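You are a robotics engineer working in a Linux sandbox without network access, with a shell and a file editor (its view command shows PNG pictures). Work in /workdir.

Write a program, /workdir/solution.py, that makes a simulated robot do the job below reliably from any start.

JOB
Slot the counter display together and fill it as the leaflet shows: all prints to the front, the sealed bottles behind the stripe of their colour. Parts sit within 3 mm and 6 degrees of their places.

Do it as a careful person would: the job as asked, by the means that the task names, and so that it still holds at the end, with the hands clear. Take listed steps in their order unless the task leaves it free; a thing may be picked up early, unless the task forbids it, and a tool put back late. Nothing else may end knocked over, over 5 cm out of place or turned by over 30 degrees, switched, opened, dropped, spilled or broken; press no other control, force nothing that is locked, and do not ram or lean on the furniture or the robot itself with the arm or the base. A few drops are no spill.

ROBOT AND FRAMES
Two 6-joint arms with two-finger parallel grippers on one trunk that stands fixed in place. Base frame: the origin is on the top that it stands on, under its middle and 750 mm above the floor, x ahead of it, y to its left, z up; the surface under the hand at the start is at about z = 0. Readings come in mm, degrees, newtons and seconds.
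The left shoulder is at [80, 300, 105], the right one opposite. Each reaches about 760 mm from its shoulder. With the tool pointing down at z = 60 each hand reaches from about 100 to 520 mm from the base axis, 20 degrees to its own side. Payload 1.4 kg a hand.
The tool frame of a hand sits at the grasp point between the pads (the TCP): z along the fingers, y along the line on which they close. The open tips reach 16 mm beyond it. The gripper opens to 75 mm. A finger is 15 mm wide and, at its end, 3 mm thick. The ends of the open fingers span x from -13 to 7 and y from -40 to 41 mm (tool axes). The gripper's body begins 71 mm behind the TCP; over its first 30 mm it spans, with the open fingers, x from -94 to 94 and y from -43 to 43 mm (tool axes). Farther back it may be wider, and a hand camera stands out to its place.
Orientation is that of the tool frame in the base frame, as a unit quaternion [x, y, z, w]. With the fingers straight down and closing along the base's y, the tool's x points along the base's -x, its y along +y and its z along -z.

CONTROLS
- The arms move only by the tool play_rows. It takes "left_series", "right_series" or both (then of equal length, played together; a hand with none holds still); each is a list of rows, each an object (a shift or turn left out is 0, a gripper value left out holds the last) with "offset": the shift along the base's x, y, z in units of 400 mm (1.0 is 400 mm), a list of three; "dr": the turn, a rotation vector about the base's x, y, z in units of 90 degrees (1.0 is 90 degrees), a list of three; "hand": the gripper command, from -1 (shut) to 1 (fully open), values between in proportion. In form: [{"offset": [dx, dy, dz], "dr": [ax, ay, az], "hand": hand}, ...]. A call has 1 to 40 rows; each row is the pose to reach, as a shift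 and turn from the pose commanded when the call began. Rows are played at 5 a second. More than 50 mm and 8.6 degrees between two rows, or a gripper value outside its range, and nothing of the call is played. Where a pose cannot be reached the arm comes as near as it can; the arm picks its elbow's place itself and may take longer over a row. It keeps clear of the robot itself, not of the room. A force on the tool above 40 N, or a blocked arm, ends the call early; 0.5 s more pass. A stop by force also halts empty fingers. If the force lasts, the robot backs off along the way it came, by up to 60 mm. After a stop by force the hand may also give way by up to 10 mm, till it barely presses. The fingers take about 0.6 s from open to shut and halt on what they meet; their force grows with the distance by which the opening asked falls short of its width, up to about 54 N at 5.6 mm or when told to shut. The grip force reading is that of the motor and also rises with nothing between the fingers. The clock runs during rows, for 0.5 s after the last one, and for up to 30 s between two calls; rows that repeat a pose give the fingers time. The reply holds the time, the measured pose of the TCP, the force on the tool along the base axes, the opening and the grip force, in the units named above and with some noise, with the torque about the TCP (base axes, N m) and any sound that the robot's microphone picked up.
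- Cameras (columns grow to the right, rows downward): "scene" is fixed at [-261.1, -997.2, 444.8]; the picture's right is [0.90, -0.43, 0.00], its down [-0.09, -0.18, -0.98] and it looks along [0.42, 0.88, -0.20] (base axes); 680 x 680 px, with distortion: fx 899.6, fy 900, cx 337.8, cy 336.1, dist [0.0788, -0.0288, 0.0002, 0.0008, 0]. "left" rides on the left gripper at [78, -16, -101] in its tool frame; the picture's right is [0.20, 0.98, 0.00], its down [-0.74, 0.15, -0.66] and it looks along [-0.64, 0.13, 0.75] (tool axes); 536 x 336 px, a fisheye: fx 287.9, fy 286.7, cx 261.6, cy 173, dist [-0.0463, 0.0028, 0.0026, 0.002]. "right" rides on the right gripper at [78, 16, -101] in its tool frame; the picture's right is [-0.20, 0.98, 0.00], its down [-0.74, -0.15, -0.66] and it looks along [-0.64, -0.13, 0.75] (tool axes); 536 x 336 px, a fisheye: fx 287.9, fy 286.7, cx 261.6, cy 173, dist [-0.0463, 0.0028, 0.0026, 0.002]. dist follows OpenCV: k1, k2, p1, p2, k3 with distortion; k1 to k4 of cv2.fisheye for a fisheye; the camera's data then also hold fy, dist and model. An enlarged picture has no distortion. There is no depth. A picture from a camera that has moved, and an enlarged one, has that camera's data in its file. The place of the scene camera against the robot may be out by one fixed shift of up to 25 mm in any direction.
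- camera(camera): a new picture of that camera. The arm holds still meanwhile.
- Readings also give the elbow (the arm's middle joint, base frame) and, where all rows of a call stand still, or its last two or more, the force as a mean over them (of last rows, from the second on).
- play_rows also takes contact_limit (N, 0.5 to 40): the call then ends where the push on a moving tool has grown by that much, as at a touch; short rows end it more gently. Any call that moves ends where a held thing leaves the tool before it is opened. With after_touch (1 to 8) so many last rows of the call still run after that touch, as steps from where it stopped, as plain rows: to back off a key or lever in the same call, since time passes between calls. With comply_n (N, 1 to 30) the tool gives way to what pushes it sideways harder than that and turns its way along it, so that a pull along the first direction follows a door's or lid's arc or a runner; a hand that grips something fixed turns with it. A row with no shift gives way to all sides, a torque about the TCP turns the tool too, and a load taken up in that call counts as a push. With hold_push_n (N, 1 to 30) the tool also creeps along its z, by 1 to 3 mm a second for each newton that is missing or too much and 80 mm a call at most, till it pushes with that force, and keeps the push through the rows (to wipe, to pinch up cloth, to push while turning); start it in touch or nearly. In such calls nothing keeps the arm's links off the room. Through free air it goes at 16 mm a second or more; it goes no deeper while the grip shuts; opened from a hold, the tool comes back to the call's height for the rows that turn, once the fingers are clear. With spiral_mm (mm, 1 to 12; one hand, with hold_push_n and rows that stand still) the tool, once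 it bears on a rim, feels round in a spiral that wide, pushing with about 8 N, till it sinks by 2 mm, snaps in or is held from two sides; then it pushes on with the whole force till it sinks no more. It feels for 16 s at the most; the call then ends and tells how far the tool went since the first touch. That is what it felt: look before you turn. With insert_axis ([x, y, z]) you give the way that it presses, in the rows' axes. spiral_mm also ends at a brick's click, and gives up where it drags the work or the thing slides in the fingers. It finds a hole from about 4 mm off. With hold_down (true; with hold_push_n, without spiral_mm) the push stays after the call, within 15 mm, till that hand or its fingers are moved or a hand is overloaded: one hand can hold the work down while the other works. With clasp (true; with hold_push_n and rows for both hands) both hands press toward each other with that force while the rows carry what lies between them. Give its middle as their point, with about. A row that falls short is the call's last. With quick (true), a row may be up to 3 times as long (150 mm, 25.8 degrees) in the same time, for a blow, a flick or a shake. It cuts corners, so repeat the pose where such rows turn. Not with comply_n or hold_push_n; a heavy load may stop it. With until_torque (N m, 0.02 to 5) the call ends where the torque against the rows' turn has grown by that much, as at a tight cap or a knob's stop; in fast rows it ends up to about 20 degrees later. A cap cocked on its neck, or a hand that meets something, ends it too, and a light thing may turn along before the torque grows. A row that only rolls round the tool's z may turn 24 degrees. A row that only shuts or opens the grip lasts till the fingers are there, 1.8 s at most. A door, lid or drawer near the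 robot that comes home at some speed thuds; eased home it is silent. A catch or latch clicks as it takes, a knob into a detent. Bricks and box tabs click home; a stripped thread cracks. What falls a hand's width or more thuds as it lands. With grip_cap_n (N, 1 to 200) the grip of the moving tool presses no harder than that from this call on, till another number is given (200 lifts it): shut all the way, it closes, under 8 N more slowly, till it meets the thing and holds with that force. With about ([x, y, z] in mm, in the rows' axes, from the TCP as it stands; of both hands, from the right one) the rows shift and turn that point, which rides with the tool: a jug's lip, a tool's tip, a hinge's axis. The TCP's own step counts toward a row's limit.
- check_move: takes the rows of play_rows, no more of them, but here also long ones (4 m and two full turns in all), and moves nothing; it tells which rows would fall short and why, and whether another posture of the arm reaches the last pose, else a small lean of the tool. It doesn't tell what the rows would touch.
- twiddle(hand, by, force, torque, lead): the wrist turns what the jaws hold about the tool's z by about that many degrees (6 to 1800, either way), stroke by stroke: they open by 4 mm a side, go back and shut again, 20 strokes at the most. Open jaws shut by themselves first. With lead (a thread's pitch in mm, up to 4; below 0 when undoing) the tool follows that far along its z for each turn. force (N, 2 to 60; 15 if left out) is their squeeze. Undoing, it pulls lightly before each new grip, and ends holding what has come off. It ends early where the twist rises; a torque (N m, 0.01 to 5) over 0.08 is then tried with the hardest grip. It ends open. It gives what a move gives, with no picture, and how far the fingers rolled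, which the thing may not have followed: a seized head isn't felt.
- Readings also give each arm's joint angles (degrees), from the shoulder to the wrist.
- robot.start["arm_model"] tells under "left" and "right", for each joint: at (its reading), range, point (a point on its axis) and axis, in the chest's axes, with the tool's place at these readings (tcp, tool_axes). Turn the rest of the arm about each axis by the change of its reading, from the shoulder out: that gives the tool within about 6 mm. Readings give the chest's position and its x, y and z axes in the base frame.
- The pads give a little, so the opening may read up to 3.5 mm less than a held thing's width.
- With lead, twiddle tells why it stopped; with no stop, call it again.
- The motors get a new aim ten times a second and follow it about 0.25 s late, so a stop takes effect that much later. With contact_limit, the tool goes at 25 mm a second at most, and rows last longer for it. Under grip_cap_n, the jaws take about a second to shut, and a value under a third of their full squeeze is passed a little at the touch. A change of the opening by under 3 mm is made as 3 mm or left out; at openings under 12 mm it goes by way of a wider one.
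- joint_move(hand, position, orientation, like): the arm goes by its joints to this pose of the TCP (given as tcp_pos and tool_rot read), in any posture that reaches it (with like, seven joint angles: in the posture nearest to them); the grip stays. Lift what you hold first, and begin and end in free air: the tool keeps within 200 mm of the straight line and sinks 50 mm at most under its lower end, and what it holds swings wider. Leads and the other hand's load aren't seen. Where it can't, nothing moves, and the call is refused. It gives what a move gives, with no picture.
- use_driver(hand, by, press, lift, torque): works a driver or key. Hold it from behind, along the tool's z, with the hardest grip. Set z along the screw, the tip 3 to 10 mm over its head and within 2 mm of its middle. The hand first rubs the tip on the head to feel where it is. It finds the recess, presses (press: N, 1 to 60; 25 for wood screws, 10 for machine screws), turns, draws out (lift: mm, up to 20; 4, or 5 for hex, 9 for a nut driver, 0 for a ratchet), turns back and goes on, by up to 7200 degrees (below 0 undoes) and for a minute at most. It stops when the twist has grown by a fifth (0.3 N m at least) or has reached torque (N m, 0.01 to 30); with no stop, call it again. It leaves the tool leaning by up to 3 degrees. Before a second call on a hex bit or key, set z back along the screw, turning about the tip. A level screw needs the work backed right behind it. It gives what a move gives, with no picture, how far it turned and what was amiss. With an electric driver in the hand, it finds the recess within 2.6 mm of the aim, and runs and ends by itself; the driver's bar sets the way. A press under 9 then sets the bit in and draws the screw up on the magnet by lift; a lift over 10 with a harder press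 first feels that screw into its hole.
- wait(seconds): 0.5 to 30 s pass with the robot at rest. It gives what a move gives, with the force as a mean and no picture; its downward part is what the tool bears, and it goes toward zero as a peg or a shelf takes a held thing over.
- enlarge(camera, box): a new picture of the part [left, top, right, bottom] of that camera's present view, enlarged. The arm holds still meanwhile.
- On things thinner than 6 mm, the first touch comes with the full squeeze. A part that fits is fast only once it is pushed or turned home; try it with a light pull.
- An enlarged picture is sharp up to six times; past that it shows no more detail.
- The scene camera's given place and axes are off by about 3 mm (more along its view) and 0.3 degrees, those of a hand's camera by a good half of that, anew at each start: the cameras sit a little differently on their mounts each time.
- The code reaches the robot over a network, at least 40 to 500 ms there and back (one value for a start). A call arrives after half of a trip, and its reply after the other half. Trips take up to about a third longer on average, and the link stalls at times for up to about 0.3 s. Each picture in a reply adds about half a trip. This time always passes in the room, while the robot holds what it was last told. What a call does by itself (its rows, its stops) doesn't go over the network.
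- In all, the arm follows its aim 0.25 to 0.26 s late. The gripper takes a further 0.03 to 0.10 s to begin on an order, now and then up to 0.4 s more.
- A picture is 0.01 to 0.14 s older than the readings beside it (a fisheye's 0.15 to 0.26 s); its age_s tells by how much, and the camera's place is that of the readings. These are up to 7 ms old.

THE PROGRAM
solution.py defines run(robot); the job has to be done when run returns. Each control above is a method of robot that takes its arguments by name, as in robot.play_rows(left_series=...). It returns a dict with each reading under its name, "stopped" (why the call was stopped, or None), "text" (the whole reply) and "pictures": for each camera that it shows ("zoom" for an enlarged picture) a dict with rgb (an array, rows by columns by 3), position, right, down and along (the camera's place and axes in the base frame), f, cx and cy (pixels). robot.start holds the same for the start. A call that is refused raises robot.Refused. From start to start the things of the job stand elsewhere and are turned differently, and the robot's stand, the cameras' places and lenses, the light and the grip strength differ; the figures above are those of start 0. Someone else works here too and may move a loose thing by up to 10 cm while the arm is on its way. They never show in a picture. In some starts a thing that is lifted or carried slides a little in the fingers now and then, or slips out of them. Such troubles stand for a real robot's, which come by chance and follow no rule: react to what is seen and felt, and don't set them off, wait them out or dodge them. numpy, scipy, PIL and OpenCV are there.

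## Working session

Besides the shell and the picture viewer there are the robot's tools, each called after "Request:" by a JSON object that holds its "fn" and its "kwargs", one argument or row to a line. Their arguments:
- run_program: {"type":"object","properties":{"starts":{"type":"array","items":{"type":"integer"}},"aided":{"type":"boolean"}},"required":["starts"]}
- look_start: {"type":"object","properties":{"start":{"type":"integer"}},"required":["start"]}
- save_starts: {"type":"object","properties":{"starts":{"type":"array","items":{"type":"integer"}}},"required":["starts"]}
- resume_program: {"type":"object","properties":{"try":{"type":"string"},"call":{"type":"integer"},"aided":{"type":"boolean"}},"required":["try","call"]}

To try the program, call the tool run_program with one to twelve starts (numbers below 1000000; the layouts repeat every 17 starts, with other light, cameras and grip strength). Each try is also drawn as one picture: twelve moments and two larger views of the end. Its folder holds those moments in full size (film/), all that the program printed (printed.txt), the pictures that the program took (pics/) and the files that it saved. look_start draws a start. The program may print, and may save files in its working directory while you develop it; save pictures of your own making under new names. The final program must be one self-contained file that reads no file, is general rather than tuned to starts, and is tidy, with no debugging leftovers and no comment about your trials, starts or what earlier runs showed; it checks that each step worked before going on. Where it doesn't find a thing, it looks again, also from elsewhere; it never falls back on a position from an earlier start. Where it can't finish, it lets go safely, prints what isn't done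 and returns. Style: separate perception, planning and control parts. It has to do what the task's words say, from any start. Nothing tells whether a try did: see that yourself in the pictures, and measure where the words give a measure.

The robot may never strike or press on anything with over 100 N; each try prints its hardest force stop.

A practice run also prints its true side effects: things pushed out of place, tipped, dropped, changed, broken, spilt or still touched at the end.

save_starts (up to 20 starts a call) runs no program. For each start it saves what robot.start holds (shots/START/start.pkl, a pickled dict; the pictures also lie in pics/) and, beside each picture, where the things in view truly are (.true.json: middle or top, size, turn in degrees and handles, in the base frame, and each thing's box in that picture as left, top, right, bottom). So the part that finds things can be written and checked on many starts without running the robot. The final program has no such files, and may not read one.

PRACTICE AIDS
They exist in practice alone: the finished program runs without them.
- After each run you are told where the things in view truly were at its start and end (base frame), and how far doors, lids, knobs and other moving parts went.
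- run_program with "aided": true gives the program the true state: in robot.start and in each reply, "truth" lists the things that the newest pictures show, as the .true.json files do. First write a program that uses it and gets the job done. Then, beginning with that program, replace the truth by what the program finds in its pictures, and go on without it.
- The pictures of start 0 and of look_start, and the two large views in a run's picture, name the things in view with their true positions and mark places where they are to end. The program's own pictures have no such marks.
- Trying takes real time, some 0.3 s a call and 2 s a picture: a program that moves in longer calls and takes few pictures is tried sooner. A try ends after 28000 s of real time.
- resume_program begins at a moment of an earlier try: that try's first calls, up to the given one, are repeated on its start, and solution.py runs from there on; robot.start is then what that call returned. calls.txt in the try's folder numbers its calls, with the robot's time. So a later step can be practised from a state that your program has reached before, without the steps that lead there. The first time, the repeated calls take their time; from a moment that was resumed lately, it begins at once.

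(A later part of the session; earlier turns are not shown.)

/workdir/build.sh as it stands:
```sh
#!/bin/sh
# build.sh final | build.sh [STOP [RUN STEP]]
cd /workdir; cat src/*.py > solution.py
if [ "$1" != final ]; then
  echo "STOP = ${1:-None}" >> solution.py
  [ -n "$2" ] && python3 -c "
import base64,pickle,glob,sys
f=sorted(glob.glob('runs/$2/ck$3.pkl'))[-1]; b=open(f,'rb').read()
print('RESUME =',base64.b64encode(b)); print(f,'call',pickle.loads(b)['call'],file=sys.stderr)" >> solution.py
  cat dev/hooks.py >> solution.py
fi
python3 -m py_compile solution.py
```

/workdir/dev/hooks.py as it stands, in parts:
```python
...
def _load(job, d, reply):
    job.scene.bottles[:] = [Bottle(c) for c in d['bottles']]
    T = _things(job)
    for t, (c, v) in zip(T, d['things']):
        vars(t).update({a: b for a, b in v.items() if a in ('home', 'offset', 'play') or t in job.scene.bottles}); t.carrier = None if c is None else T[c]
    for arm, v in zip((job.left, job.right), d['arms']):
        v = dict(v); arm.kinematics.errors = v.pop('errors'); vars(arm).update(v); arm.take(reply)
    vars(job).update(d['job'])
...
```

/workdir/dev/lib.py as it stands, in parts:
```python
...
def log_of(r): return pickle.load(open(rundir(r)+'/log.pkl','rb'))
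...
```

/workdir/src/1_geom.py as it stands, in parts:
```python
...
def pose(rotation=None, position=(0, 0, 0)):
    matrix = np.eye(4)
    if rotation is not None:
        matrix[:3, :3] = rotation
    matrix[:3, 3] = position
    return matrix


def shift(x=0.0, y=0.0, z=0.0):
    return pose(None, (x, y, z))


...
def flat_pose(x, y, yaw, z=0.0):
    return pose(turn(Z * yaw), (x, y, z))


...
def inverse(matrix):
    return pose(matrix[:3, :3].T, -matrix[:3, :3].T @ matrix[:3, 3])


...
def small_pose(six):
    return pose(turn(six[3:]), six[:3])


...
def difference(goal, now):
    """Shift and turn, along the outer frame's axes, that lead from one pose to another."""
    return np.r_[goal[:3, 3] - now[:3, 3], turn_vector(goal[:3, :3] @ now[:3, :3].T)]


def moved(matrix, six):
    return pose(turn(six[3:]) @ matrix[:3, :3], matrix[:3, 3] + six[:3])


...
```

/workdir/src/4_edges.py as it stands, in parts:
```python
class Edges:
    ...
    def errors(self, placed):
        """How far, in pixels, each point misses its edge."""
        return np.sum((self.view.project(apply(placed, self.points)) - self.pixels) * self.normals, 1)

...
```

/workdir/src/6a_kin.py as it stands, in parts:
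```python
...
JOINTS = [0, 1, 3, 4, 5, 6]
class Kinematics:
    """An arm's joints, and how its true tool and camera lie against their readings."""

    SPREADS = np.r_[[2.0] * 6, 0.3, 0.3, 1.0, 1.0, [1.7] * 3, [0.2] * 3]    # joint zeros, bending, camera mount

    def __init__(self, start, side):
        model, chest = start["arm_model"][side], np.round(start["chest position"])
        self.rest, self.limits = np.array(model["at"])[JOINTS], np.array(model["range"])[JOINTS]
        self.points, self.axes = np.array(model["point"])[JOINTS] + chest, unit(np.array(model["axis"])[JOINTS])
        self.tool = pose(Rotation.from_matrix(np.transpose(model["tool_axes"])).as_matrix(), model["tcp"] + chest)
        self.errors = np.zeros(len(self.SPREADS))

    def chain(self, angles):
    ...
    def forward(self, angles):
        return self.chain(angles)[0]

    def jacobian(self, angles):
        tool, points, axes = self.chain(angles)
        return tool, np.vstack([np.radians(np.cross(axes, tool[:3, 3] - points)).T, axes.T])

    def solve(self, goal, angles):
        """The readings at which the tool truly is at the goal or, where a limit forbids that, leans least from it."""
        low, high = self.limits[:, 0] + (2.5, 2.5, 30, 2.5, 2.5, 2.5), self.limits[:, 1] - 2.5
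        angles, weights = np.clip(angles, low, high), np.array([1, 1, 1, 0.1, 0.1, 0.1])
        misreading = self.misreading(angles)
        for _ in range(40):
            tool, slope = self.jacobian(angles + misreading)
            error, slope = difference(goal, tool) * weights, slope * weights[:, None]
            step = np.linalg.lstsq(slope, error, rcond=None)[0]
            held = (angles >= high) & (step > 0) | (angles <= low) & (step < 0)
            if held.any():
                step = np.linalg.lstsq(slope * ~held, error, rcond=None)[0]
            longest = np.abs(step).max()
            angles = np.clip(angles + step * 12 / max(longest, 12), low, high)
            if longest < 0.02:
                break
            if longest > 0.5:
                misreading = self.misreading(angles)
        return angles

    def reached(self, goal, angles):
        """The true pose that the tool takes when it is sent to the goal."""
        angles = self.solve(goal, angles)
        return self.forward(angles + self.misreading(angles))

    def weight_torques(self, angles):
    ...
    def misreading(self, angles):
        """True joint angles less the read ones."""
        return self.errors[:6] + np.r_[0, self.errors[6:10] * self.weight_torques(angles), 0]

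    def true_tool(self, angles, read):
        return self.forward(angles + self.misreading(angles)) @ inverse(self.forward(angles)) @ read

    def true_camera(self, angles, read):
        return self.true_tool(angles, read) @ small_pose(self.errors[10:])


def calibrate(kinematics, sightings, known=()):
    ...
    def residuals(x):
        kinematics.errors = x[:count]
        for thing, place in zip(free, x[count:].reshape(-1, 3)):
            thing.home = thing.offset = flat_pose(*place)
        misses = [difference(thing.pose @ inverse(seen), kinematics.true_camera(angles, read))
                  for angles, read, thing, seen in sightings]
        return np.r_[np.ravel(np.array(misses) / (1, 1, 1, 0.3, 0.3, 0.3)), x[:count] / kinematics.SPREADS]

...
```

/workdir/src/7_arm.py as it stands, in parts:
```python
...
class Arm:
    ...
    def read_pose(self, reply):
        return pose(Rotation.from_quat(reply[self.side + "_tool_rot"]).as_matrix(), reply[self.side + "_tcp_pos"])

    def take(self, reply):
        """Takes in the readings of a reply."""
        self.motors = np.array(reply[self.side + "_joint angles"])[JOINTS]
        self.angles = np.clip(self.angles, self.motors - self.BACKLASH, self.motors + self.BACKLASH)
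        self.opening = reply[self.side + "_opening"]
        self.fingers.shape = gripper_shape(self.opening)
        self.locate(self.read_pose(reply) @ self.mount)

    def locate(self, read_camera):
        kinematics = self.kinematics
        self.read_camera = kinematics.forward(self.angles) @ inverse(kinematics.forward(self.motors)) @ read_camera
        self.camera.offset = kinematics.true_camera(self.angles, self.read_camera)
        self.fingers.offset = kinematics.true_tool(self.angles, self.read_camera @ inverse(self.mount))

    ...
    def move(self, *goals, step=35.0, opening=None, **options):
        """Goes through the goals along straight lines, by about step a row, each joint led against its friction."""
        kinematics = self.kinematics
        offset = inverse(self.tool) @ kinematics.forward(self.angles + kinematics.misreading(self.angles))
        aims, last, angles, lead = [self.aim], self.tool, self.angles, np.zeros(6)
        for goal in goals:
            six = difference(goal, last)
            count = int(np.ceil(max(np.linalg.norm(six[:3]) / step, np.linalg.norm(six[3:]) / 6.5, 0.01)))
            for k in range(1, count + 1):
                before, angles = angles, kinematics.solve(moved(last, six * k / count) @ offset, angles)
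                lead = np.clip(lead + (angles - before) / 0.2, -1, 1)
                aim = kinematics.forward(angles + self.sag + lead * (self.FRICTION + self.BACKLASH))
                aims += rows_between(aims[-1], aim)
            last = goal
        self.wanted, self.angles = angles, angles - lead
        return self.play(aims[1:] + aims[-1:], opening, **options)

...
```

```bash
cd /workdir; cut -c1-190 runs/012_start0/trace.txt; cat runs/012_start0/printed.txt
```

```text
STEP 0 find the base and the rack call 0 t 0.0
  move 1 l [393. 295. 170.] miss [-0.8 -0.2 -0.1 -0.1 -5.8 -0.1] dq [ 0.1  0.1 -0.1  0.3  0.  -0.1] sag [0. 0. 0. 0. 0. 0.]
  move 2 r [ 303. -295.  170.] miss [-2.1  0.3  0.1  0.  -1.3  0. ] dq [ 0.   0.   0.   0.4  0.  -0.1] sag [0. 0. 0. 0. 0. 0.]
  move 3 l [290. 214. 171.] miss [-0.5 -0.9  1.  -0.3 -0.  -0.1] dq [-0.   0.2 -0.3  0.4 -0.3 -0.1] sag [0. 0. 0. 0. 0. 0.]
  fit 4 base [281.9 248.6   2.4   1.7   4.    1.7] base 0.80
  fit 4 rack [353.7  49.7   0.   -0.1   0.    2.2] rack 0.56 lsb 0.82 rsb 0.88 ld 0.66 lsd 0.76 rsd 0.71 fb 0.87 sign 0.66 pt 0.00
  move 5 l [322. 140. 149.] miss [-1.1  0.5 -1.   0.1  0.4  0. ] dq [-0.   0.2  0.3 -0.   0.   0. ] sag [0. 0. 0. 0. 0. 0.]
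  fit 6 base [304.6 236.3   1.5  -0.4   0.2   1.8] base 0.92
  fit 6 rack [370.   38.    0.5  -0.5   0.    0.2] rack 0.66 lsb 0.85 rsb 0.73 ld 0.41 lsd 0.64 rsd 0.69 fb 0.78 sign 0.58 pt 0.61
  move 7 l [289. 198. 152.] miss [-1.6 -0.4  1.8 -0.1  0.3 -0.2] dq [ 0.2 -0.1 -0.4  0.6 -0.2  0. ] sag [ 0.  -0.1 -0.2  0.  -0.  -0. ]
  fit 8 base [311.2 240.9   1.5   0.4  -0.2   0.2] base 0.85
  fit 8 rack [367.5  40.7   0.5  -0.   -0.   -0.3] rack 0.62 lsb 0.00 rsb 0.57 ld 0.00 lsd 0.00 rsd 0.37 fb 0.00 sign 0.57 pt 0.67
  move 9 l [321. 239. 170.] miss [ 1.7 -0.3 -0.3 -0.1 -0.2 -0. ] dq [-0.2  0.1  0.2 -0.5 -0.1 -0.1] sag [-0.1 -0.1  0.1 -0.3  0.1 -0. ]
  fit 10 base [308.8 240.6   1.1   0.2  -0.2  -0.1] base 0.92
  fit 10 rack [367.1  40.9   0.2   0.1   0.2   0.3] rack 0.47 lsb 0.91 rsb 0.74 ld 0.77 lsd 0.00 rsd 0.00 fb 0.89 sign 0.56 pt 0.00
  move 11 l [287. 302. 144.] miss [-0.3 -1.4 -0.7 -0.1  0.1  0.4] dq [ 0.2  0.   0.2 -0.1 -0.   0.5] sag [-0.  -0.1 -0.1 -0.   0.2  0. ]
  fit 12 base [306.8 240.5  -0.5   0.4   0.2   0.3] base 0.82
  fit 12 rack [368.1  39.9  -2.    0.    0.3  -0.1] rack 0.63 lsb 0.74 rsb 0.59 ld 0.57 lsd 0.56 rsd 0.46 fb 0.89 sign 0.59 pt 0.36
  calibrated [ 0.  -0.4 -0.7 -3.9 -0.3 -2.   0.   0.2 -0.   0.1  1.1 -0.6  0.1  0.1 -0.2 -0.1] [309.3 239.4   0.    0.    0.   -0.2] [368.2  40.    0.    0.    0.   -0.3]
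STEP 1 take up the sign call 12 t 27.0
  move 13 l [312. 291. 144.] miss [-2.2 -3.3 -0.7 -0.   0.3 -0.6] dq [ 0.6 -0.3  0.5  0.  -0.1  0. ] sag [-0.1 -0.1 -0.2  0.   0.2 -0.3]
  move 14 r [328. -71. 174.] miss [-0.  -0.7 -0.8 -0.   0.2 -0.4] dq [-0.2 -0.2  0.4 -0.2 -0.   0.2] sag [0. 0. 0. 0. 0. 0.]
  fit 15 base [296.2 237.2  -2.3  -0.2   1.   -0.4] base 0.82
  fit 15 rack [367.8  40.1  -0.6  -0.    0.   -0.2] rack 0.48 lsb 0.28 rsb 0.38 ld 0.64 lsd 0.72 rsd 0.77 fb 0.77 sign 0.80 pt 0.83
  move 16 r [297. -10. 167.] miss [-1.3 -0.3  1.8  0.2  0.2  0.1] dq [ 0.  -0.2 -0.1  0.1 -0.2 -0.2] sag [ 0.1  0.1 -0.3  0.1  0.  -0.1]
  fit 17 base [309.5 237.7  -1.   -0.1  -0.1  -0.2] base 0.86
  fit 17 rack [367.4  38.4   0.3  -0.2   0.1  -0.2] rack 0.71 lsb 0.57 rsb 0.00 ld 0.63 lsd 0.68 rsd 0.61 fb 0.90 sign 0.00 pt 0.74
  move 18 r [348. -20. 153.] miss [ 0.4  0.1  2.8 -0.3 -0.1  0.1] dq [ 0.1  0.3 -1.1  0.8  0.3  0.1] sag [ 0.1  0.2 -0.2  0.   0.1 -0. ]
  fit 19 base [309.7 240.9   0.9   0.   -0.1  -0.4] base 0.72
  fit 19 rack [367.5  42.   -1.6   0.3   0.1  -0.3] rack 0.51 lsb 0.67 rsb 0.68 ld 0.49 lsd 0.69 rsd 0.68 fb 0.68 sign 0.72 pt 0.80
  move 20 r [428. -84. 172.] miss [ 0.3 -3.9  1.8 -0.4 -0.2 -0.4] dq [-0.2 -0.5  0.3 -0.   0.4  0. ] sag [ 0.   0.1  0.3 -0.5 -0.  -0. ]
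  fit 21 base [311.3 241.1  -1.7  -0.   -0.3  -0.5] base 0.76
  fit 21 rack [369.4  39.5  -1.    0.2  -0.1  -0.3] rack 0.49 lsb 0.57 rsb 0.67 ld 0.68 lsd 0.76 rsd 0.77 fb 0.62 sign 0.83 pt 0.84
  calibrated [-0.8  1.4 -1.4  0.1  0.5 -0.9  0.1 -0.3  0.5 -0.   0.6 -0.4 -1.6  0.1  0.1  0.1] [309.3 239.4   0.    0.    0.   -0.2] [368.2  40.    0.    0.    0.   -0.3]
  move 22 r [487. -60. 165.] miss [-0.4  1.5 -3.4 -0.1  0.   0.2] dq [ 0.2  0.1  0.7 -1.   0.2 -0. ] sag [ 0.2  0.4  0.1 -0.4 -0.3 -0.1]
  fit 23 rack [371.9  40.1  -1.2  -0.4  -0.2  -0.5] rack 0.00 lsb 0.72 rsb 0.58 ld 0.00 lsd 0.00 rsd 0.00 fb 0.00 sign 0.61 pt 0.00
  move 24 r [491. -12. 168.] miss [ 0.6  1.1  0.7  0.5 -0.2  0.3] dq [ 0.1  0.   0.2 -0.9 -0.6  0.3] sag [ 0.2  0.4  0.1 -0.4 -0.3 -0.1]
  fit 25 rack [372.3  39.5  -1.4  -0.4  -0.3  -0.7] rack 0.00 lsb 0.00 rsb 0.00 ld 0.00 lsd 0.00 rsd 0.00 fb 0.00 sign 0.50 pt 0.00
  move 26 r [490.  -0. 167.] miss [-0.8  1.9  0.9  0.5 -0.2  0.5] dq [ 0.1 -0.   0.3 -0.9 -0.6  0.1] sag [ 0.2  0.4  0.1 -0.4 -0.3 -0.1]
  move 27 r [491.  -1. 168.] miss [-0.1  1.   1.   0.  -0.   0.3] dq [ 0.1  0.1 -0.5  0.5 -0.2 -0.1] sag [ 0.1  0.4 -0.1  0.   0.  -0.1]
  move 28 r [489.  -1. 166.] miss [-1.4  1.  -1.   0.   0.1  0.3] dq [ 0.1  0.3 -0.2  0.5 -0.2 -0.5] sag [ 0.   0.4  0.2 -0.3  0.1 -0. ]
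  grip 29 r 3.4 [ 1.3 -0.1  1.3]
  move 30 r [490.  -3. 189.] miss [-0.6 -0.4 -5.4 -0.6  1.  -0.4] dq [0.  0.3 0.1 0.4 0.4 0.1] sag [ 0.   0.4  0.2 -0.3  0.1 -0. ]
  move 31 r [ 491. -154.  188.] miss [ 0.6 -1.2 -5.8 -1.6  0.5 -0. ] dq [ 0.3 -0.   0.6 -0.9  1.6  0.9] sag [ 0.   0.4  0.2 -0.3  0.1 -0. ]
STEP 2 fit the left side board call 31 t 63.3
  move 32 l [422.  45. 172.] miss [-1.1  2.4  2.2 -1.8 -3.1  0.6] dq [-0.1  0.2 -0.9  1.2  0.2 -0.3] sag [-0.1 -0.1 -0.2  0.   0.2 -0.3]
  move 33 l [424.  44. 121.] miss [ 0.8  0.9  1.5 -0.  -0.5  0. ] dq [-0.  -0.6  0.7 -0.6  0.2 -0.1] sag [-0.1 -0.1 -0.2  0.   0.2 -0.3]
  fit 34 rack [368.4  37.9   2.1  -0.4  -0.   -0.3] rack 0.55 lsb 0.93 rsb 0.71 ld 0.75 lsd 0.83 rsd 0.69 fb 0.59 pt 0.76
  move 35 l [420.  40.  75.] miss [ 0.7 -1.1 -3.8  0.2  0.1 -0.6] dq [ 0.2  0.7 -0.3 -0.1  0.1 -0.4] sag [-0.1 -0.1 -0.2  0.   0.2 -0.3]
  move 36 l [419.  40.  77.] miss [-0.2 -0.9 -2.   0.2  0.2 -0.1] dq [ 0.   0.4 -0.1 -0.   0.   0. ] sag [-0.2 -0.5  0.   0.1  0.1 -0.1]
  fit 37 rack [368.1  37.8   2.2  -0.6  -0.3  -0.4] rack 0.51 lsb 0.74 rsb 0.71 ld 0.79 lsd 0.63 rsd 0.65 fb 0.42 pt 0.79
  move 38 l [420.  43.  67.] miss [ 0.8  1.8 -0.9  0.   0.2  0.1] dq [-0.1  0.2 -0.1  0.2  0.1 -0.1] sag [-0.2 -0.5  0.   0.1  0.1 -0.1]
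  move 39 l [419.  42.  68.] miss [ 0.1  0.7 -0.7 -0.   0.2  0.4] dq [-0.2  0.1  0.1  0.  -0.2  0.2] sag [-0.1 -0.6  0.   0.   0.1  0. ]
  grip 40 l 3.1 [ 1.5  0.5 -0.1]
  move 41 l [418.  42.  93.] miss [-1.1  0.7 -3.   0.6  0.5 -0.1] dq [ 0.1  0.3  0.1  0.2  0.2 -0. ] sag [-0.1 -0.6  0.   0.   0.1  0. ]
  move 42 l [306. 309. 127.] miss [ 0.4  1.1 -0.   0.1 -0.2  0.4] dq [-0.2 -0.1  0.2 -0.3  0.1  0.1] sag [-0.1 -0.6  0.   0.   0.1  0. ]
  fit 43 base [309.5 241.   -0.6   0.4  -0.2  -0.2] base 0.88 lsb 0.70
    at [-0.2 -0.2 57.7 -0.2  0.1 58.2] rot [-0.6 -0.3  0.3] hand [ -3.5   0.1  57.4   0.4 -19.8   0.1] F [ 4.  -0.1  2.4]
  move 44 l [305. 309. 120.] miss [-0.9  0.4 -1.5  0.2  0.  -0.1] dq [-0.1 -0.3  0.5 -0.3  0.1 -0.1] sag [-0.1 -0.6  0.   0.   0.1  0. ]
  fit 45 base [308.9 241.8   0.1   0.6   0.   -0.2] base 0.86 lsb 0.74
    at [-0.4  0.5 49.9 -0.4  0.3 50.3] rot [ 0.1 -0.3 -0.1] hand [ -3.6  -0.   57.    0.3 -19.8   0.1] F [-0.7  1.5  1.4]
  move 46 l [305. 308. 113.] miss [-0.1 -0.3 -0.8 -0.2  0.3  0.2] dq [-0.1  0.   0.1  0.1 -0.1  0.1] sag [-0.1 -0.6  0.   0.   0.1  0. ]
  move 47 l [305. 309. 114.] miss [-0.5  0.7  0.3  0.1 -0.1  0.2] dq [-0.  -0.1  0.   0.   0.  -0. ] sag [-0.1 -0.6 -0.  -0.   0.1 -0.1]
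  move 48 l [305. 309. 114.] miss [-0.4  0.6  0.3 -0.1 -0.   0.1] dq [-0.2 -0.1 -0.   0.   0.   0. ] sag [-0.1 -0.6 -0.  -0.   0.1 -0.1]
  fit 49 base [309.3 241.8   0.3   0.5   0.    0.1] base 0.87 lsb 0.71
    at [-0.5  0.6 43.6 -0.5  0.5 43.8] rot [ 0.2 -0.2 -0. ] hand [ -3.6  -0.   56.9   0.2 -19.7   0.1] F [-1.1  0.2 -0.9]
  move 50 l [306. 309. 102.] miss [ 0.3 -0.2  1.9 -0.2 -0.3 -0.2] dq [-0.  -0.4 -0.2  0.2 -0.1 -0.1] sag [-0.1 -0.6 -0.  -0.   0.1 -0.1]
  fit 51 base [308.9 241.2  -0.1   0.6   0.   -0.1] base 0.83 lsb 0.77
    at [ 0.1  0.5 31.9  0.1  0.6 32.4] rot [-0.1 -0.3  0.1] hand [ -3.5  -0.   56.9   0.2 -19.6   0.1] F [ 0.8 -0.7  1.7]
  move 52 l [306. 309.  70.] miss [ 0.   0.1  5.1 -0.1 -0.2 -0.1] dq [-0.1 -0.7 -0.6  0.9 -0.2 -0.1] sag [-0.1 -0.6 -0.  -0.   0.1 -0.1]
  fit 53 base [310.  241.7  -0.2   0.2  -0.1  -0.2] base 0.89 lsb 0.70
    at [-0.7 -0.1  0.5 -0.7 -0.   1. ] rot [ 0.3 -0.4  0.1] hand [ -3.5  -0.   56.8   0.2 -19.6   0.1] F [ 1.  -0.2  5.7]
  move 54 l [306. 308.  70.] miss [-0.9 -1.1  0.8  0.2 -0.2 -0.1] dq [ 0.3 -0.5  0.2  0.1  0.3  0.3] sag [-0.1 -0.6 -0.  -0.   0.1 -0.1]
  grip 55 l 13.9 [-1.2 -1.7 -1.8]
  move 56 l [305. 309. 100.] miss [-1.4 -0.3  1.5  0.1 -0.6  0.1] dq [ 0.1 -1.   0.5 -0.1  0.2  0.2] sag [-0.1 -0.6 -0.  -0.   0.1 -0.1]
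  fit 57 base [309.3 240.4  -0.2   0.2  -0.1  -0.1] base 0.85 lsb 0.88
STEP 3 fit the right side board call 57 t 99.0
  move 58 l [450.  42. 174.] miss [-3.5  0.5  4.2 -3.5 -6.1  1.6] dq [ 0.3 -1.1  0.8  0.   0.5  0.4] sag [-0.1 -0.6 -0.  -0.   0.1 -0.1]
  move 59 l [454.  44. 128.] miss [ 0.9  2.5  4.9 -0.5 -1.   0.3] dq [-0.2 -0.6 -0.1  0.2  0.1 -0.1] sag [-0.1 -0.6 -0.  -0.   0.1 -0.1]
  fit 60 rack [368.9  37.5   2.1  -0.4  -0.   -0.3] rack 0.40 rsb 0.91 ld 0.77 lsd 0.64 rsd 0.77 fb 0.64 pt 0.78
  move 61 l [456.  42.  85.] miss [ 2.   0.9  5.5 -0.4 -0.4  0.1] dq [-0.1  0.1 -1.1  0.7  0.  -0.1] sag [-0.1 -0.6 -0.  -0.   0.1 -0.1]
  move 62 l [454.  40.  80.] miss [-0.2 -0.4  0.9  0.  -0.2 -0.1] dq [ 0.  -0.3  0.  -0.2  0.2 -0. ] sag [-0.  -0.7  0.4 -0.5  0.1  0. ]
  fit 63 rack [368.6  38.1   2.   -0.5  -0.2  -0.3] rack 0.48 rsb 0.83 ld 0.61 lsd 0.57 rsd 0.55 fb 0.83 pt 0.00
  move 64 l [454.  40.  70.] miss [ 0.5 -1.7  2.1 -0.2 -0.2 -0. ] dq [ 0.2  0.3 -0.7  0.3  0.   0.2] sag [-0.  -0.7  0.4 -0.5  0.1  0. ]
  move 65 l [452.  41.  64.] miss [-1.2 -0.6 -3.5  0.1  0.1 -0.2] dq [ 0.1 -0.   0.8 -0.7  0.1  0. ] sag [-0.1 -0.8  0.9 -0.7  0.1 -0.1]
  move 66 l [453.  42.  68.] miss [-0.6  0.5 -0.2  0.2  0.2 -0. ] dq [-0.   0.1 -0.1  0.2  0.1 -0. ] sag [-0.2 -0.8  0.4 -0.2  0.  -0.1]
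  grip 67 l 3.1 [ 2.7 -2.5  0.4]
  move 68 l [454.  42.  97.] miss [ 0.2  0.8  0.8 -0.  -0.2  0.1] dq [-0.1 -0.2  0.2 -0.   0.  -0. ] sag [-0.2 -0.8  0.4 -0.2  0.  -0.1]
  move 69 l [306. 172. 129.] miss [ 0.7  0.   1.7 -0.3 -0.2  0.1] dq [-0.2 -0.1 -0.3  0.1 -0.1 -0.1] sag [-0.2 -0.8  0.4 -0.2  0.  -0.1]
  fit 70 base [310.1 238.9   0.5  -0.3  -0.1  -0.2] base 0.86 lsb 0.45 rsb 0.76
    at [ 0.4  0.6 58.5  0.4  0.8 58.9] rot [ 0.1 -0.3  0.1] hand [ -4.3   0.   57.6   0.3 -20.    0. ] F [ 4.  -0.6  1.4]
  move 71 l [306. 171. 123.] miss [ 0.6 -0.7  1.  -0.4 -0.1 -0. ] dq [-0.  -0.1  0.  -0.1 -0.2 -0.1] sag [-0.2 -0.8  0.4 -0.2  0.  -0.1]
  fit 72 base [309.7 239.1   0.8  -0.2  -0.    0. ] base 0.80 lsb 0.00 rsb 0.73
    at [ 0.5 -0.6 52.9  0.5 -1.  53.3] rot [-0.3 -0.3 -0.3] hand [ -4.2  -0.1  57.3   0.2 -19.9   0.1] F [ 0.6 -1.   0.5]
  move 73 l [306. 171. 114.] miss [ 0.7 -0.2  0.2 -0.2  0.  -0.1] dq [-0.1 -0.2  0.  -0.2 -0.1 -0.2] sag [-0.2 -0.8  0.4 -0.2  0.  -0.1]
  fit 74 base [310.1 239.6   1.1   0.2   0.3   0.1] base 0.82 lsb 0.00 rsb 0.71
    at [-0.5 -0.1 43.5 -0.5 -0.5 44.2] rot [-0.5 -0.5 -0.3] hand [ -4.1  -0.1  57.4   0.2 -19.9   0.1] F [ 0.8 -1.1  2. ]
  move 75 l [306. 172. 102.] miss [-0.8  0.9  1.4 -0.3 -0.3 -0.1] dq [-0.1 -0.8  0.5 -0.1 -0.1 -0. ] sag [-0.2 -0.8  0.4 -0.2  0.  -0.1]
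  fit 76 base [310.7 239.6   0.1   0.1  -0.2   0.1] base 0.77 lsb 0.00 rsb 0.75
    at [-0.9  0.7 32.2 -0.9  0.8 32.2] rot [-0.2  0.1  0. ] hand [ -4.1  -0.1  57.3   0.2 -19.9   0.1] F [ 1.3 -0.2  2.2]
  move 77 l [306. 171.  70.] miss [-0.3 -0.1  5.6 -0.3  0.  -0.2] dq [-0.1 -0.6 -0.8  1.2 -0.3 -0.2] sag [-0.2 -0.8  0.4 -0.2  0.  -0.1]
  fit 78 base [310.6 239.    0.2  -0.1  -0.2  -0.1] base 0.79 lsb 0.00 rsb 0.71
    at [-0.1  0.3  0.1 -0.1  0.6  0.2] rot [-0.  -0.1  0.2] hand [ -3.9  -0.1  57.4   0.2 -19.8   0.1] F [ 0.7 -0.3  7.8]
  move 79 l [306. 172.  70.] miss [ 0.1  0.6  0.6 -0.2  0.1  0.1] dq [-0.2 -0.3  0.1 -0.  -0.  -0. ] sag [-0.2 -0.8  0.4 -0.2  0.  -0.1]
  grip 80 l 13.9 [-1.4 -0.9 -0.4]
  move 81 l [307. 172. 101.] miss [ 0.8  0.9  1.  -0.1 -0.4 -0. ] dq [-0.1 -0.2  0.  -0.  -0.1 -0.2] sag [-0.2 -0.8  0.4 -0.2  0.  -0.1]
  fit 82 base [310.1 238.5   0.6  -0.3  -0.   -0.2] base 0.86 lsb 0.43 rsb 0.69
END call 82 t 134.1 cpu 27.439147025
```

```bash
cd /workdir; grep -E "calibrated|STEP|at \[|STOP|NOTE" runs/012_start2/trace.txt | cut -c1-190; cat > dev/kfit2.py <<'E'
from lib import *
def sightings(r,side):
    L=log_of(r); S=L[0][3]; out=[]; ang=None; pics={}
    K=Kinematics(pickle.load(open('/workdir/shots/%s/start.pkl'%r.split('start')[1],'rb')),side)
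    a=np.array(S[side+'_joint angles'])[JOINTS]
    for e in L:
        if e[0]=='fit':
            if e[1] not in pics: continue
            t=e[2]['after'][0]
            if e[3][t['name']]>0.45 and t['name'] in('base','rack'): out.append((*pics[e[1]],t['name'],inverse(e[2]['camera'])@t['pose'],e[1]))
            continue
        if side+'_joint angles' in e[3]: a=np.array(e[3][side+'_joint angles'])[JOINTS]
        if e[0] in('camera','enlarge') and e[2]['camera']==side:
            p=list(e[3]['pictures'].values())[0]
            pics[e[1]]=(a,pose(Rotation.from_matrix(np.column_stack([p['right'],p['down'],p['along']])).as_matrix(),p['position']))
    return K,out
if __name__=='__main__':
  for r,y in (('012_start0',240),('012_start2',290)):
    for side in('left','right'):
        K,S=sightings(r,side); truth={'base':flat_pose(293,y,0),'rack':flat_pose(352,y-200,0)}
        def res(x,mode):
            K.errors=x[:16]
            M=small_pose(x[16:22]) if mode&1 else np.eye(4)
            def cam(a,rd):
                T=K.true_camera(a,rd)
                if mode&2:
                    t0=K.forward(a); T=shift(*x[22]*(t0[:3,3]-K.forward(a+np.r_[x[:6]])[:3,3]))@T
                return M@T
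            m=np.array([difference(truth[n]@inverse(seen),cam(a,rd)) for a,rd,n,seen,c in S])
            return np.r_[(m/(1,1,1,.3,.3,.3)).ravel(),x[:16]/K.SPREADS,x[16:19]/20,x[19:22]/.01,x[22]/10]
        for mode in (0,1,2):
            o=least_squares(res,np.zeros(23),args=(mode,),loss='soft_l1',f_scale=2)
            print(r,side,mode,len(S),'cost %.0f'%o.cost,o.x.round(1))
E
cd dev; OMP_NUM_THREADS=1 python3 kfit2.py
```

```text
STEP 0 find the base and the rack call 0 t 0.0
  calibrated [-0.   0.4  0.2  0.   0.1  0.4 -0.1  0.   0.1 -0.2  0.5  2.7  2.8  0.2 -0.  -0. ] [292.5 288.9   0.    0.    0.   -0. ] [351.7  90.3   0.    0.    0.   -0.1]
STEP 1 take up the sign call 12 t 30.8
  calibrated [ 1.  -1.3  1.5 -2.2  1.2 -1.1  0.1  0.1 -0.3  0.4  0.9  0.2 -1.8 -0.  -0.1 -0.1] [292.5 288.9   0.    0.    0.   -0. ] [351.7  90.3   0.    0.    0.   -0.1]
STEP 2 fit the left side board call 31 t 69.3
    at [-0.9 -4.1 58.4 -0.9 -3.7 57.8] rot [-0.6  0.4  0.2] hand [ -2.9   0.   55.5   0.3 -20.1  -0.1] F [ 0.9 -1.7  2. ]
    at [ 0.1 -0.2 49.2  0.1 -0.6 49.2] rot [-0.6  0.  -0.3] hand [ -3.   -0.1  55.2   0.3 -20.1  -0. ] F [-0.6 -1.2 -1.7]
    at [-0.7 -0.4 43.6 -0.7 -0.2 43.8] rot [ 0.3 -0.2  0.1] hand [ -3.   -0.1  55.1   0.2 -20.   -0. ] F [1.7 0.8 2. ]
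    at [-0.9  0.1 29.5 -0.9  0.2 29.2] rot [0.1 0.2 0.1] hand [ -3.   -0.2  55.    0.1 -20.   -0. ] F [ 0.1 -1.2  2.3]
    at [-1.   0.1  0.7 -1.   0.2  0.4] rot [0.3 0.2 0.1] hand [ -2.9  -0.2  55.    0.1 -19.9  -0.1] F [1.  0.1 7.7]
STEP 3 fit the right side board call 55 t 105.6
    at [-1.   0.6 59.5 -1.   0.3 59.8] rot [-0.  -0.2 -0.2] hand [ -3.5   0.   59.6   0.1 -20.    0.2] F [ 1.9 -3.1  2.2]
    at [-0.1  0.2 53.4 -0.1  0.3 53.2] rot [-0.1  0.1  0.1] hand [ -3.   -0.2  59.6   0.1 -19.7   0.1] F [-0.5 -0.5  1. ]
    at [-0.5  0.3 42.9 -0.5  0.7 43.4] rot [-0.1 -0.3  0.3] hand [ -2.9  -0.2  59.5   0.1 -19.5   0. ] F [ 1.9 -1.2  0.9]
    at [-0.4  0.6 31.8 -0.4  0.6 32.9] rot [-0.5 -0.8  0. ] hand [ -2.8  -0.2  59.6   0.1 -19.4   0. ] F [ 0.9 -0.4  1.9]
    at [-0.2 -0.2  0.6 -0.2  0.1  0.7] rot [-0.2 -0.   0.2] hand [ -2.8  -0.2  59.6   0.1 -19.4   0. ] F [1.  0.  5.7]
012_start0 left 0 25 cost 164 [ 1.  -4.8  3.7 -3.6 -0.5 -0.8  0.3 -0.2  0.9  0.7  1.3 -1.4 -0.2 -0.1  0.2  0.1  0.   0.   0.   0.   0.   0.   0. ]
012_start0 left 1 25 cost 37 [  0.   -0.9  -0.9  -4.   -0.3  -1.7   0.1   0.3   0.    0.4   1.   -0.3  -0.2   0.2  -0.2  -0.2 -15.3   0.4  -0.1   0.   -0.    0.    0. ]
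012_start0 left 2 25 cost 145 [ 1.9 -4.   1.5 -2.9 -0.3 -0.   0.1  0.1  0.9  1.7  1.8 -0.9 -0.   0.1  0.2  0.1  0.   0.   0.   0.   0.   0.   0.4]
012_start0 right 0 8 cost 18 [ 0.6 -1.1  1.9 -1.3  0.6  0.3  0.  -0.1 -0.4  0.8  2.   0.2 -3.3  0.1  0.  -0.   0.   0.   0.   0.   0.   0.   0. ]
012_start0 right 1 8 cost 8 [ -0.    0.8  -0.7  -0.8   0.5  -0.4   0.1  -0.2   0.2  -0.    1.1  -0.1  -0.5   0.1   0.1   0.  -11.9  -4.3   3.4  -0.   -0.   -0.    0. ]
012_start0 right 2 8 cost 17 [ 0.8 -1.1  1.3 -1.2  0.6  0.4  0.  -0.  -0.5  0.8  2.3  0.  -3.1  0.1  0.  -0.   0.   0.   0.   0.   0.   0.   0.4]
012_start2 left 0 26 cost 46 [-0.1 -0.1 -1.4  0.2  0.1  0.4  0.   0.3 -0.   0.2  0.1  1.9  3.9  0.4 -0.1 -0.1  0.   0.   0.   0.   0.   0.   0. ]
012_start2 left 1 26 cost 43 [ 0.1 -0.5 -0.9  0.4  0.1  0.6  0.   0.2  0.1  0.3  0.3  2.2  3.3  0.4 -0.  -0.   1.8  0.7 -1.4  0.  -0.  -0.   0. ]
012_start2 left 2 26 cost 46 [-0.1 -0.1 -1.4  0.2  0.1  0.4  0.   0.3 -0.   0.2  0.2  1.9  3.9  0.4 -0.1 -0.1  0.   0.   0.   0.   0.   0.   0. ]
012_start2 right 0 8 cost 11 [ 1.  -1.4  1.4 -2.1  1.2 -1.2  0.1  0.1 -0.4  0.2  0.7  0.7 -0.6 -0.  -0.1 -0.1  0.   0.   0.   0.   0.   0.   0. ]
012_start2 right 1 8 cost 8 [ 0.3 -0.3 -0.1 -1.3  1.1 -1.8  0.   0.1 -0.  -0.2 -0.   0.5  0.3 -0.   0.  -0.  -6.1  1.6 -0.8  0.  -0.   0.   0. ]
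012_start2 right 2 8 cost 11 [ 1.  -1.4  1.3 -2.   1.2 -1.2  0.1  0.1 -0.4  0.2  0.7  0.7 -0.6 -0.  -0.1 -0.1  0.   0.   0.   0.   0.   0.   0. ]
```

```bash
cd /workdir/dev; cat > t13.py <<'E'
from lib import *
for r in ('012_start0','012_start2'):
  for side in('left','right'):
    L=log_of(r); K=Kinematics(pickle.load(open('/workdir/shots/%s/start.pkl'%r.split('start')[1],'rb')),side); D=[]
    for e in L:
        if e[0]=='play_rows' and side+'_series' in e[2]:
            R=e[3]; P=pose(Rotation.from_quat(R[side+'_tool_rot']).as_matrix(),R[side+'_tcp_pos'])
            D.append(difference(P,K.forward(np.array(R[side+'_joint angles'])[JOINTS])))
    print(r,side,np.mean(D,0),np.std(D,0))
print(R['left_joint angles'],R['left_tcp_pos'],R['left_tool_rot'])
E
python3 t13.py
```

```text
012_start0 left [-0.02  0.02  0.04 -0.02 -0.   -0.01] [0.25 0.22 0.23 0.06 0.07 0.05]
012_start0 right [-0.03  0.06  0.03 -0.01  0.01 -0.  ] [0.23 0.21 0.34 0.04 0.07 0.07]
012_start2 left [ 0.07  0.02  0.05  0.   -0.01 -0.01] [0.19 0.22 0.2  0.05 0.05 0.06]
012_start2 right [ 0.02 -0.04 -0.02  0.02  0.03 -0.01] [0.25 0.24 0.42 0.05 0.07 0.05]
[-8.8, 3.0, 0.0, 96.5, 79.8, 90.0, -9.0] [300.9, 344.4, 146.6] [0.002, 1.0, 0.002, 0.006]
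```

```bash
cd /workdir; python3 - <<'E'
p='/workdir/src/6a_kin.py'; s=open(p).read()
s=s.replace('''    SPREADS = np.r_[[2.0] * 6, 0.3, 0.3, 1.0, 1.0, [1.7] * 3, [0.2] * 3]    # joint zeros, bending, camera mount
''','''    # How far these errors may go: the joints' zeros, their bending, the camera's mount, the tool's place at rest.
    SPREADS = np.r_[[2.0] * 6, 0.3, 0.3, 1.0, 1.0, [1.7] * 3, [0.2] * 3, [4.0] * 3]
''')
s=s.replace('''        self.errors = np.zeros(len(self.SPREADS))
''','''        self.set_errors(np.zeros(len(self.SPREADS)))

    def set_errors(self, errors):
        self.errors = errors
        self.mount_error = small_pose(errors[10:16])
        self.displacement = shift(*errors[16:] + (self.tool - self.forward(self.rest + self.misreading(self.rest)))[:3, 3])
''')
s=s.replace('''        misreading = self.misreading(angles)
        for _ in range(40):''','''        goal, misreading = inverse(self.displacement) @ goal, self.misreading(angles)
        for _ in range(40):''')
s=s.replace('''        angles = self.solve(goal, angles)
        return self.forward(angles + self.misreading(angles))
''','''        return self.true_forward(self.solve(goal, angles))
''')
s=s.replace('''    def true_tool(self, angles, read):
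        return self.forward(angles + self.misreading(angles)) @ inverse(self.forward(angles)) @ read

    def true_camera(self, angles, read):
        return self.true_tool(angles, read) @ small_pose(self.errors[10:])
''','''    def true_forward(self, angles):
        return self.displacement @ self.forward(angles + self.misreading(angles))

    def true_tool(self, angles, read):
        return self.true_forward(angles) @ inverse(self.forward(angles)) @ read

    def true_camera(self, angles, read):
        return self.true_tool(angles, read) @ self.mount_error
''')
s=s.replace('kinematics.errors = x[:count]','kinematics.set_errors(x[:count])')
open(p,'w').write(s)
p='/workdir/src/7_arm.py'; s=open(p).read()
s=s.replace('''        offset = inverse(self.tool) @ kinematics.forward(self.angles + kinematics.misreading(self.angles))
''','').replace('moved(last, six * k / count) @ offset','moved(last, six * k / count)')
s=s.replace('''        self.motors = np.array(reply[self.side + "_joint angles"])[JOINTS]
''','''        motors, read = np.array(reply[self.side + "_joint angles"])[JOINTS], self.read_pose(reply)
        tool, slope = self.kinematics.jacobian(motors)
        self.motors = motors + np.linalg.solve(slope.T @ slope + 4 * np.eye(6), slope.T @ difference(read, tool))
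''').replace('self.locate(self.read_pose(reply) @ self.mount)','self.locate(read @ self.mount)')
open(p,'w').write(s)
p='/workdir/dev/hooks.py'; s=open(p).read()
s=s.replace("arm.kinematics.errors = v.pop('errors')","arm.kinematics.set_errors(v.pop('errors'))")
open(p,'w').write(s)
E
./build.sh
```

```text
(no output)
```

Request:
{"fn": "run_program", "kwargs": {
  "starts": [0,1,3,4]
}}

```text
start 0: the program ran to its end; ended at 356 s after 255 calls; force stops 0; side effects: display sign is still touched; picture: runs/013_start0/film.png
truly, at the start (base frame, mm): short divider middle [266.0, 40.0, 33.0], turned -90.0 degrees; short divider middle [300.0, 40.0, 33.0], turned -90.0 degrees; long divider middle [335.0, 40.0, 33.0], turned -90.0 degrees; striped front board middle [369.0, 40.0, 34.0], turned -90.0 degrees; sloped side board middle [403.0, 40.0, 51.0], turned -90.0 degrees; sloped side board middle [437.0, 40.0, 51.0], turned -90.0 degrees; tall sign board middle [474.0, 40.0, 101.0], turned -90.0 degrees; sealed lemon spray middle [402.0, 499.0, 64.0], turned 8.0 degrees; sealed mint spray middle [271.0, 480.0, 64.0], turned 58.0 degrees; sealed rose spray middle [346.0, 425.0, 64.0], turned 108.0 degrees; sealed lemon spray middle [281.0, 415.0, 64.0], turned 158.0 degrees; sealed mint spray middle [411.0, 434.0, 64.0], turned -152.0 degrees; sealed rose spray middle [337.0, 490.0, 64.0], turned -102.0 degrees; dust cap middle [395.0, -248.0, 112.0], turned 40.0 degrees; black spray button middle [395.0, -248.0, 113.0], slid to -0.0 (shut 0.0, open 6.0); sprayer middle [395.0, -248.0, 56.0], turned 40.0 degrees
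truly, at the end (base frame, mm): price ticket middle [233.0, 40.0, 24.0], turned -90.0 degrees; short divider middle [294.0, 218.0, 37.0], turned 0.0 degrees; short divider middle [294.0, 263.0, 37.0], turned 0.0 degrees; long divider middle [293.0, 240.0, 37.0], turned -90.0 degrees; striped front board middle [248.0, 240.0, 38.0], turned -90.0 degrees; sloped side board middle [293.0, 308.0, 55.0], turned 0.0 degrees; sloped side board middle [293.0, 172.0, 55.0], turned 0.0 degrees; tall sign board middle [475.0, -115.0, 121.0], turned -90.0 degrees; sealed lemon spray middle [402.0, 499.0, 64.0], turned 8.0 degrees; sealed mint spray middle [271.0, 480.0, 64.0], turned 58.0 degrees; sealed rose spray middle [346.0, 425.0, 64.0], turned 108.0 degrees; sealed lemon spray middle [281.0, 415.0, 64.0], turned 158.0 degrees; sealed mint spray middle [411.0, 434.0, 64.0], turned -152.0 degrees; sealed rose spray middle [337.0, 490.0, 64.0], turned -102.0 degrees; display base middle [283.0, 240.0, 26.0], turned -90.0 degrees; dust cap middle [395.0, -248.0, 112.0], turned 40.0 degrees
truly, parts that move: black spray button slides from 0 (shut) to 6 (open) mm: -0 at the start, -0 to -0 on the way, -0 at the end; pink spray button slides from 0 (shut) to 6 (open) mm: -0 at the start, -0 to -0 on the way, -0 at the end; white spray button slides from 0 (shut) to 6 (open) mm: -0 at the start, -0 to -0 on the way, -0 at the end

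start 1: the program ran to its end; ended at 376 s after 232 calls; force stops 0; side effects: display sign is still touched; picture: runs/013_start1/film.png
truly, at the start (base frame, mm): price ticket middle [234.0, 40.0, 24.0], turned -90.0 degrees; short divider middle [266.0, 40.0, 33.0], turned -90.0 degrees; short divider middle [300.0, 40.0, 33.0], turned -90.0 degrees; long divider middle [335.0, 40.0, 33.0], turned -90.0 degrees; striped front board middle [369.0, 40.0, 34.0], turned -90.0 degrees; sloped side board middle [403.0, 40.0, 51.0], turned -90.0 degrees; sloped side board middle [437.0, 40.0, 51.0], turned -90.0 degrees; tall sign board middle [474.0, 40.0, 101.0], turned -90.0 degrees; sealed lemon spray middle [413.0, 478.0, 64.0], turned -5.0 degrees; sealed mint spray middle [282.0, 489.0, 64.0], turned 45.0 degrees; sealed rose spray middle [396.0, 405.0, 64.0], turned 89.0 degrees; sealed lemon spray middle [322.0, 411.0, 64.0], turned -25.0 degrees; sealed mint spray middle [411.0, 326.0, 60.0], turned 114.0 degrees; sealed rose spray middle [348.0, 483.0, 64.0], turned -115.0 degrees; dust cap middle [395.0, -248.0, 112.0], turned 40.0 degrees; black spray button middle [395.0, -248.0, 113.0], slid to -0.0 (shut 0.0, open 6.0)
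truly, at the end (base frame, mm): price ticket middle [233.0, 40.0, 24.0], turned -90.0 degrees; short divider middle [294.0, 217.0, 37.0], turned 0.0 degrees; short divider middle [294.0, 262.0, 37.0], turned 0.0 degrees; long divider middle [294.0, 240.0, 37.0], turned -90.0 degrees; striped front board middle [248.0, 240.0, 38.0], turned -90.0 degrees; sloped side board middle [293.0, 308.0, 55.0], turned 0.0 degrees; sloped side board middle [293.0, 172.0, 55.0], turned 0.0 degrees; tall sign board middle [470.0, -113.0, 124.0], turned -91.0 degrees; sealed lemon spray middle [413.0, 478.0, 64.0], turned -5.0 degrees; sealed mint spray middle [282.0, 489.0, 64.0], turned 45.0 degrees; sealed rose spray middle [396.0, 405.0, 64.0], turned 89.0 degrees; sealed lemon spray middle [322.0, 411.0, 64.0], turned -25.0 degrees; sealed mint spray middle [411.0, 326.0, 60.0], turned 114.0 degrees; sealed rose spray middle [348.0, 483.0, 64.0], turned -115.0 degrees; display base middle [283.0, 240.0, 26.0], turned -90.0 degrees; dust cap middle [395.0, -248.0, 112.0], turned 40.0 degrees
truly, parts that move: black spray button slides from 0 (shut) to 6 (open) mm: -0 at the start, -0 to -0 on the way, -0 at the end

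start 3: the program ran to its end; ended at 299 s after 229 calls; force stops 0; side effects: display sign is still touched; picture: runs/013_start3/film.png
truly, at the start (base frame, mm): price ticket middle [234.0, 40.0, 24.0], turned -90.0 degrees; short divider middle [266.0, 40.0, 33.0], turned -90.0 degrees; short divider middle [300.0, 40.0, 33.0], turned -90.0 degrees; long divider middle [335.0, 40.0, 33.0], turned -90.0 degrees; striped front board middle [369.0, 40.0, 34.0], turned -90.0 degrees; sloped side board middle [403.0, 40.0, 51.0], turned -90.0 degrees; sloped side board middle [437.0, 40.0, 51.0], turned -90.0 degrees; tall sign board middle [474.0, 40.0, 101.0], turned -90.0 degrees; sealed lemon spray middle [367.0, 481.0, 64.0], turned -2.0 degrees; sealed mint spray middle [235.0, 486.0, 64.0], turned 48.0 degrees; sealed rose spray middle [299.0, 418.0, 64.0], turned 98.0 degrees; sealed lemon spray middle [422.0, 325.0, 60.0], turned 22.0 degrees; sealed mint spray middle [365.0, 415.0, 64.0], turned -162.0 degrees; sealed rose spray middle [301.0, 484.0, 64.0], turned -112.0 degrees; dust cap middle [395.0, -248.0, 112.0], turned 40.0 degrees; black spray button middle [395.0, -248.0, 113.0], slid to -0.0 (shut 0.0, open 6.0)
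truly, at the end (base frame, mm): price ticket middle [234.0, 40.0, 24.0], turned -90.0 degrees; short divider middle [293.0, 217.0, 37.0], turned 0.0 degrees; short divider middle [294.0, 263.0, 37.0], turned 0.0 degrees; long divider middle [293.0, 240.0, 37.0], turned -90.0 degrees; striped front board middle [248.0, 240.0, 38.0], turned -90.0 degrees; sloped side board middle [293.0, 308.0, 55.0], turned 0.0 degrees; sloped side board middle [293.0, 172.0, 55.0], turned 0.0 degrees; tall sign board middle [474.0, -116.0, 126.0], turned -91.0 degrees; sealed lemon spray middle [367.0, 481.0, 64.0], turned -2.0 degrees; sealed mint spray middle [235.0, 486.0, 64.0], turned 48.0 degrees; sealed rose spray middle [299.0, 418.0, 64.0], turned 98.0 degrees; sealed lemon spray middle [422.0, 325.0, 60.0], turned 22.0 degrees; sealed mint spray middle [365.0, 415.0, 64.0], turned -162.0 degrees; sealed rose spray middle [301.0, 484.0, 64.0], turned -112.0 degrees; display base middle [283.0, 240.0, 26.0], turned -90.0 degrees; dust cap middle [395.0, -248.0, 112.0], turned 40.0 degrees
truly, parts that move: black spray button slides from 0 (shut) to 6 (open) mm: -0 at the start, -0 to -0 on the way, -0 at the end; pink spray button slides from 0 (shut) to 6 (open) mm: -0 at the start, -0 to -0 on the way, -0 at the end

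start 4: the program ran to its end; ended at 275 s after 213 calls; force stops 0; side effects: display sign is still touched; picture: runs/013_start4/film.png
truly, at the start (base frame, mm): price ticket middle [234.0, 90.0, 24.0], turned -90.0 degrees; short divider middle [266.0, 90.0, 33.0], turned -90.0 degrees; short divider middle [300.0, 90.0, 33.0], turned -90.0 degrees; long divider middle [335.0, 90.0, 33.0], turned -90.0 degrees; striped front board middle [369.0, 90.0, 34.0], turned -90.0 degrees; sloped side board middle [403.0, 90.0, 51.0], turned -90.0 degrees; sloped side board middle [437.0, 90.0, 51.0], turned -90.0 degrees; tall sign board middle [474.0, 90.0, 101.0], turned -90.0 degrees; sealed lemon spray middle [398.0, 518.0, 64.0], turned 0.0 degrees; sealed mint spray middle [266.0, 518.0, 64.0], turned 50.0 degrees; sealed rose spray middle [382.0, 439.0, 64.0], turned 167.0 degrees; sealed lemon spray middle [266.0, 452.0, 64.0], turned 150.0 degrees; sealed mint spray middle [457.0, 459.0, 60.0], turned 95.0 degrees; sealed rose spray middle [332.0, 518.0, 64.0], turned -110.0 degrees; dust cap middle [395.0, -198.0, 112.0], turned 40.0 degrees; black spray button middle [395.0, -198.0, 113.0], slid to -0.0 (shut 0.0, open 6.0)
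truly, at the end (base frame, mm): price ticket middle [230.0, 91.0, 24.0], turned -90.0 degrees; short divider middle [294.0, 268.0, 37.0], turned 0.0 degrees; short divider middle [294.0, 313.0, 37.0], turned 0.0 degrees; long divider middle [293.0, 290.0, 37.0], turned -90.0 degrees; striped front board middle [248.0, 290.0, 38.0], turned -90.0 degrees; sloped side board middle [293.0, 359.0, 55.0], turned 0.0 degrees; sloped side board middle [293.0, 222.0, 55.0], turned 0.0 degrees; tall sign board middle [476.0, -66.0, 124.0], turned -91.0 degrees; sealed lemon spray middle [398.0, 518.0, 64.0], turned 0.0 degrees; sealed mint spray middle [266.0, 518.0, 64.0], turned 50.0 degrees; sealed rose spray middle [382.0, 439.0, 64.0], turned 167.0 degrees; sealed lemon spray middle [266.0, 452.0, 64.0], turned 150.0 degrees; sealed mint spray middle [457.0, 459.0, 60.0], turned 95.0 degrees; sealed rose spray middle [332.0, 518.0, 64.0], turned -110.0 degrees; display base middle [283.0, 290.0, 26.0], turned -90.0 degrees; dust cap middle [472.0, -227.0, 112.0], turned -70.0 degrees
truly, parts that move: black spray button slides from 0 (shut) to 6 (open) mm: -0 at the start, -0 to -0 on the way, -0 at the end; white spray button slides from 0 (shut) to 6 (open) mm: -0 at the start, -0 to -0 on the way, -0 at the end
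```

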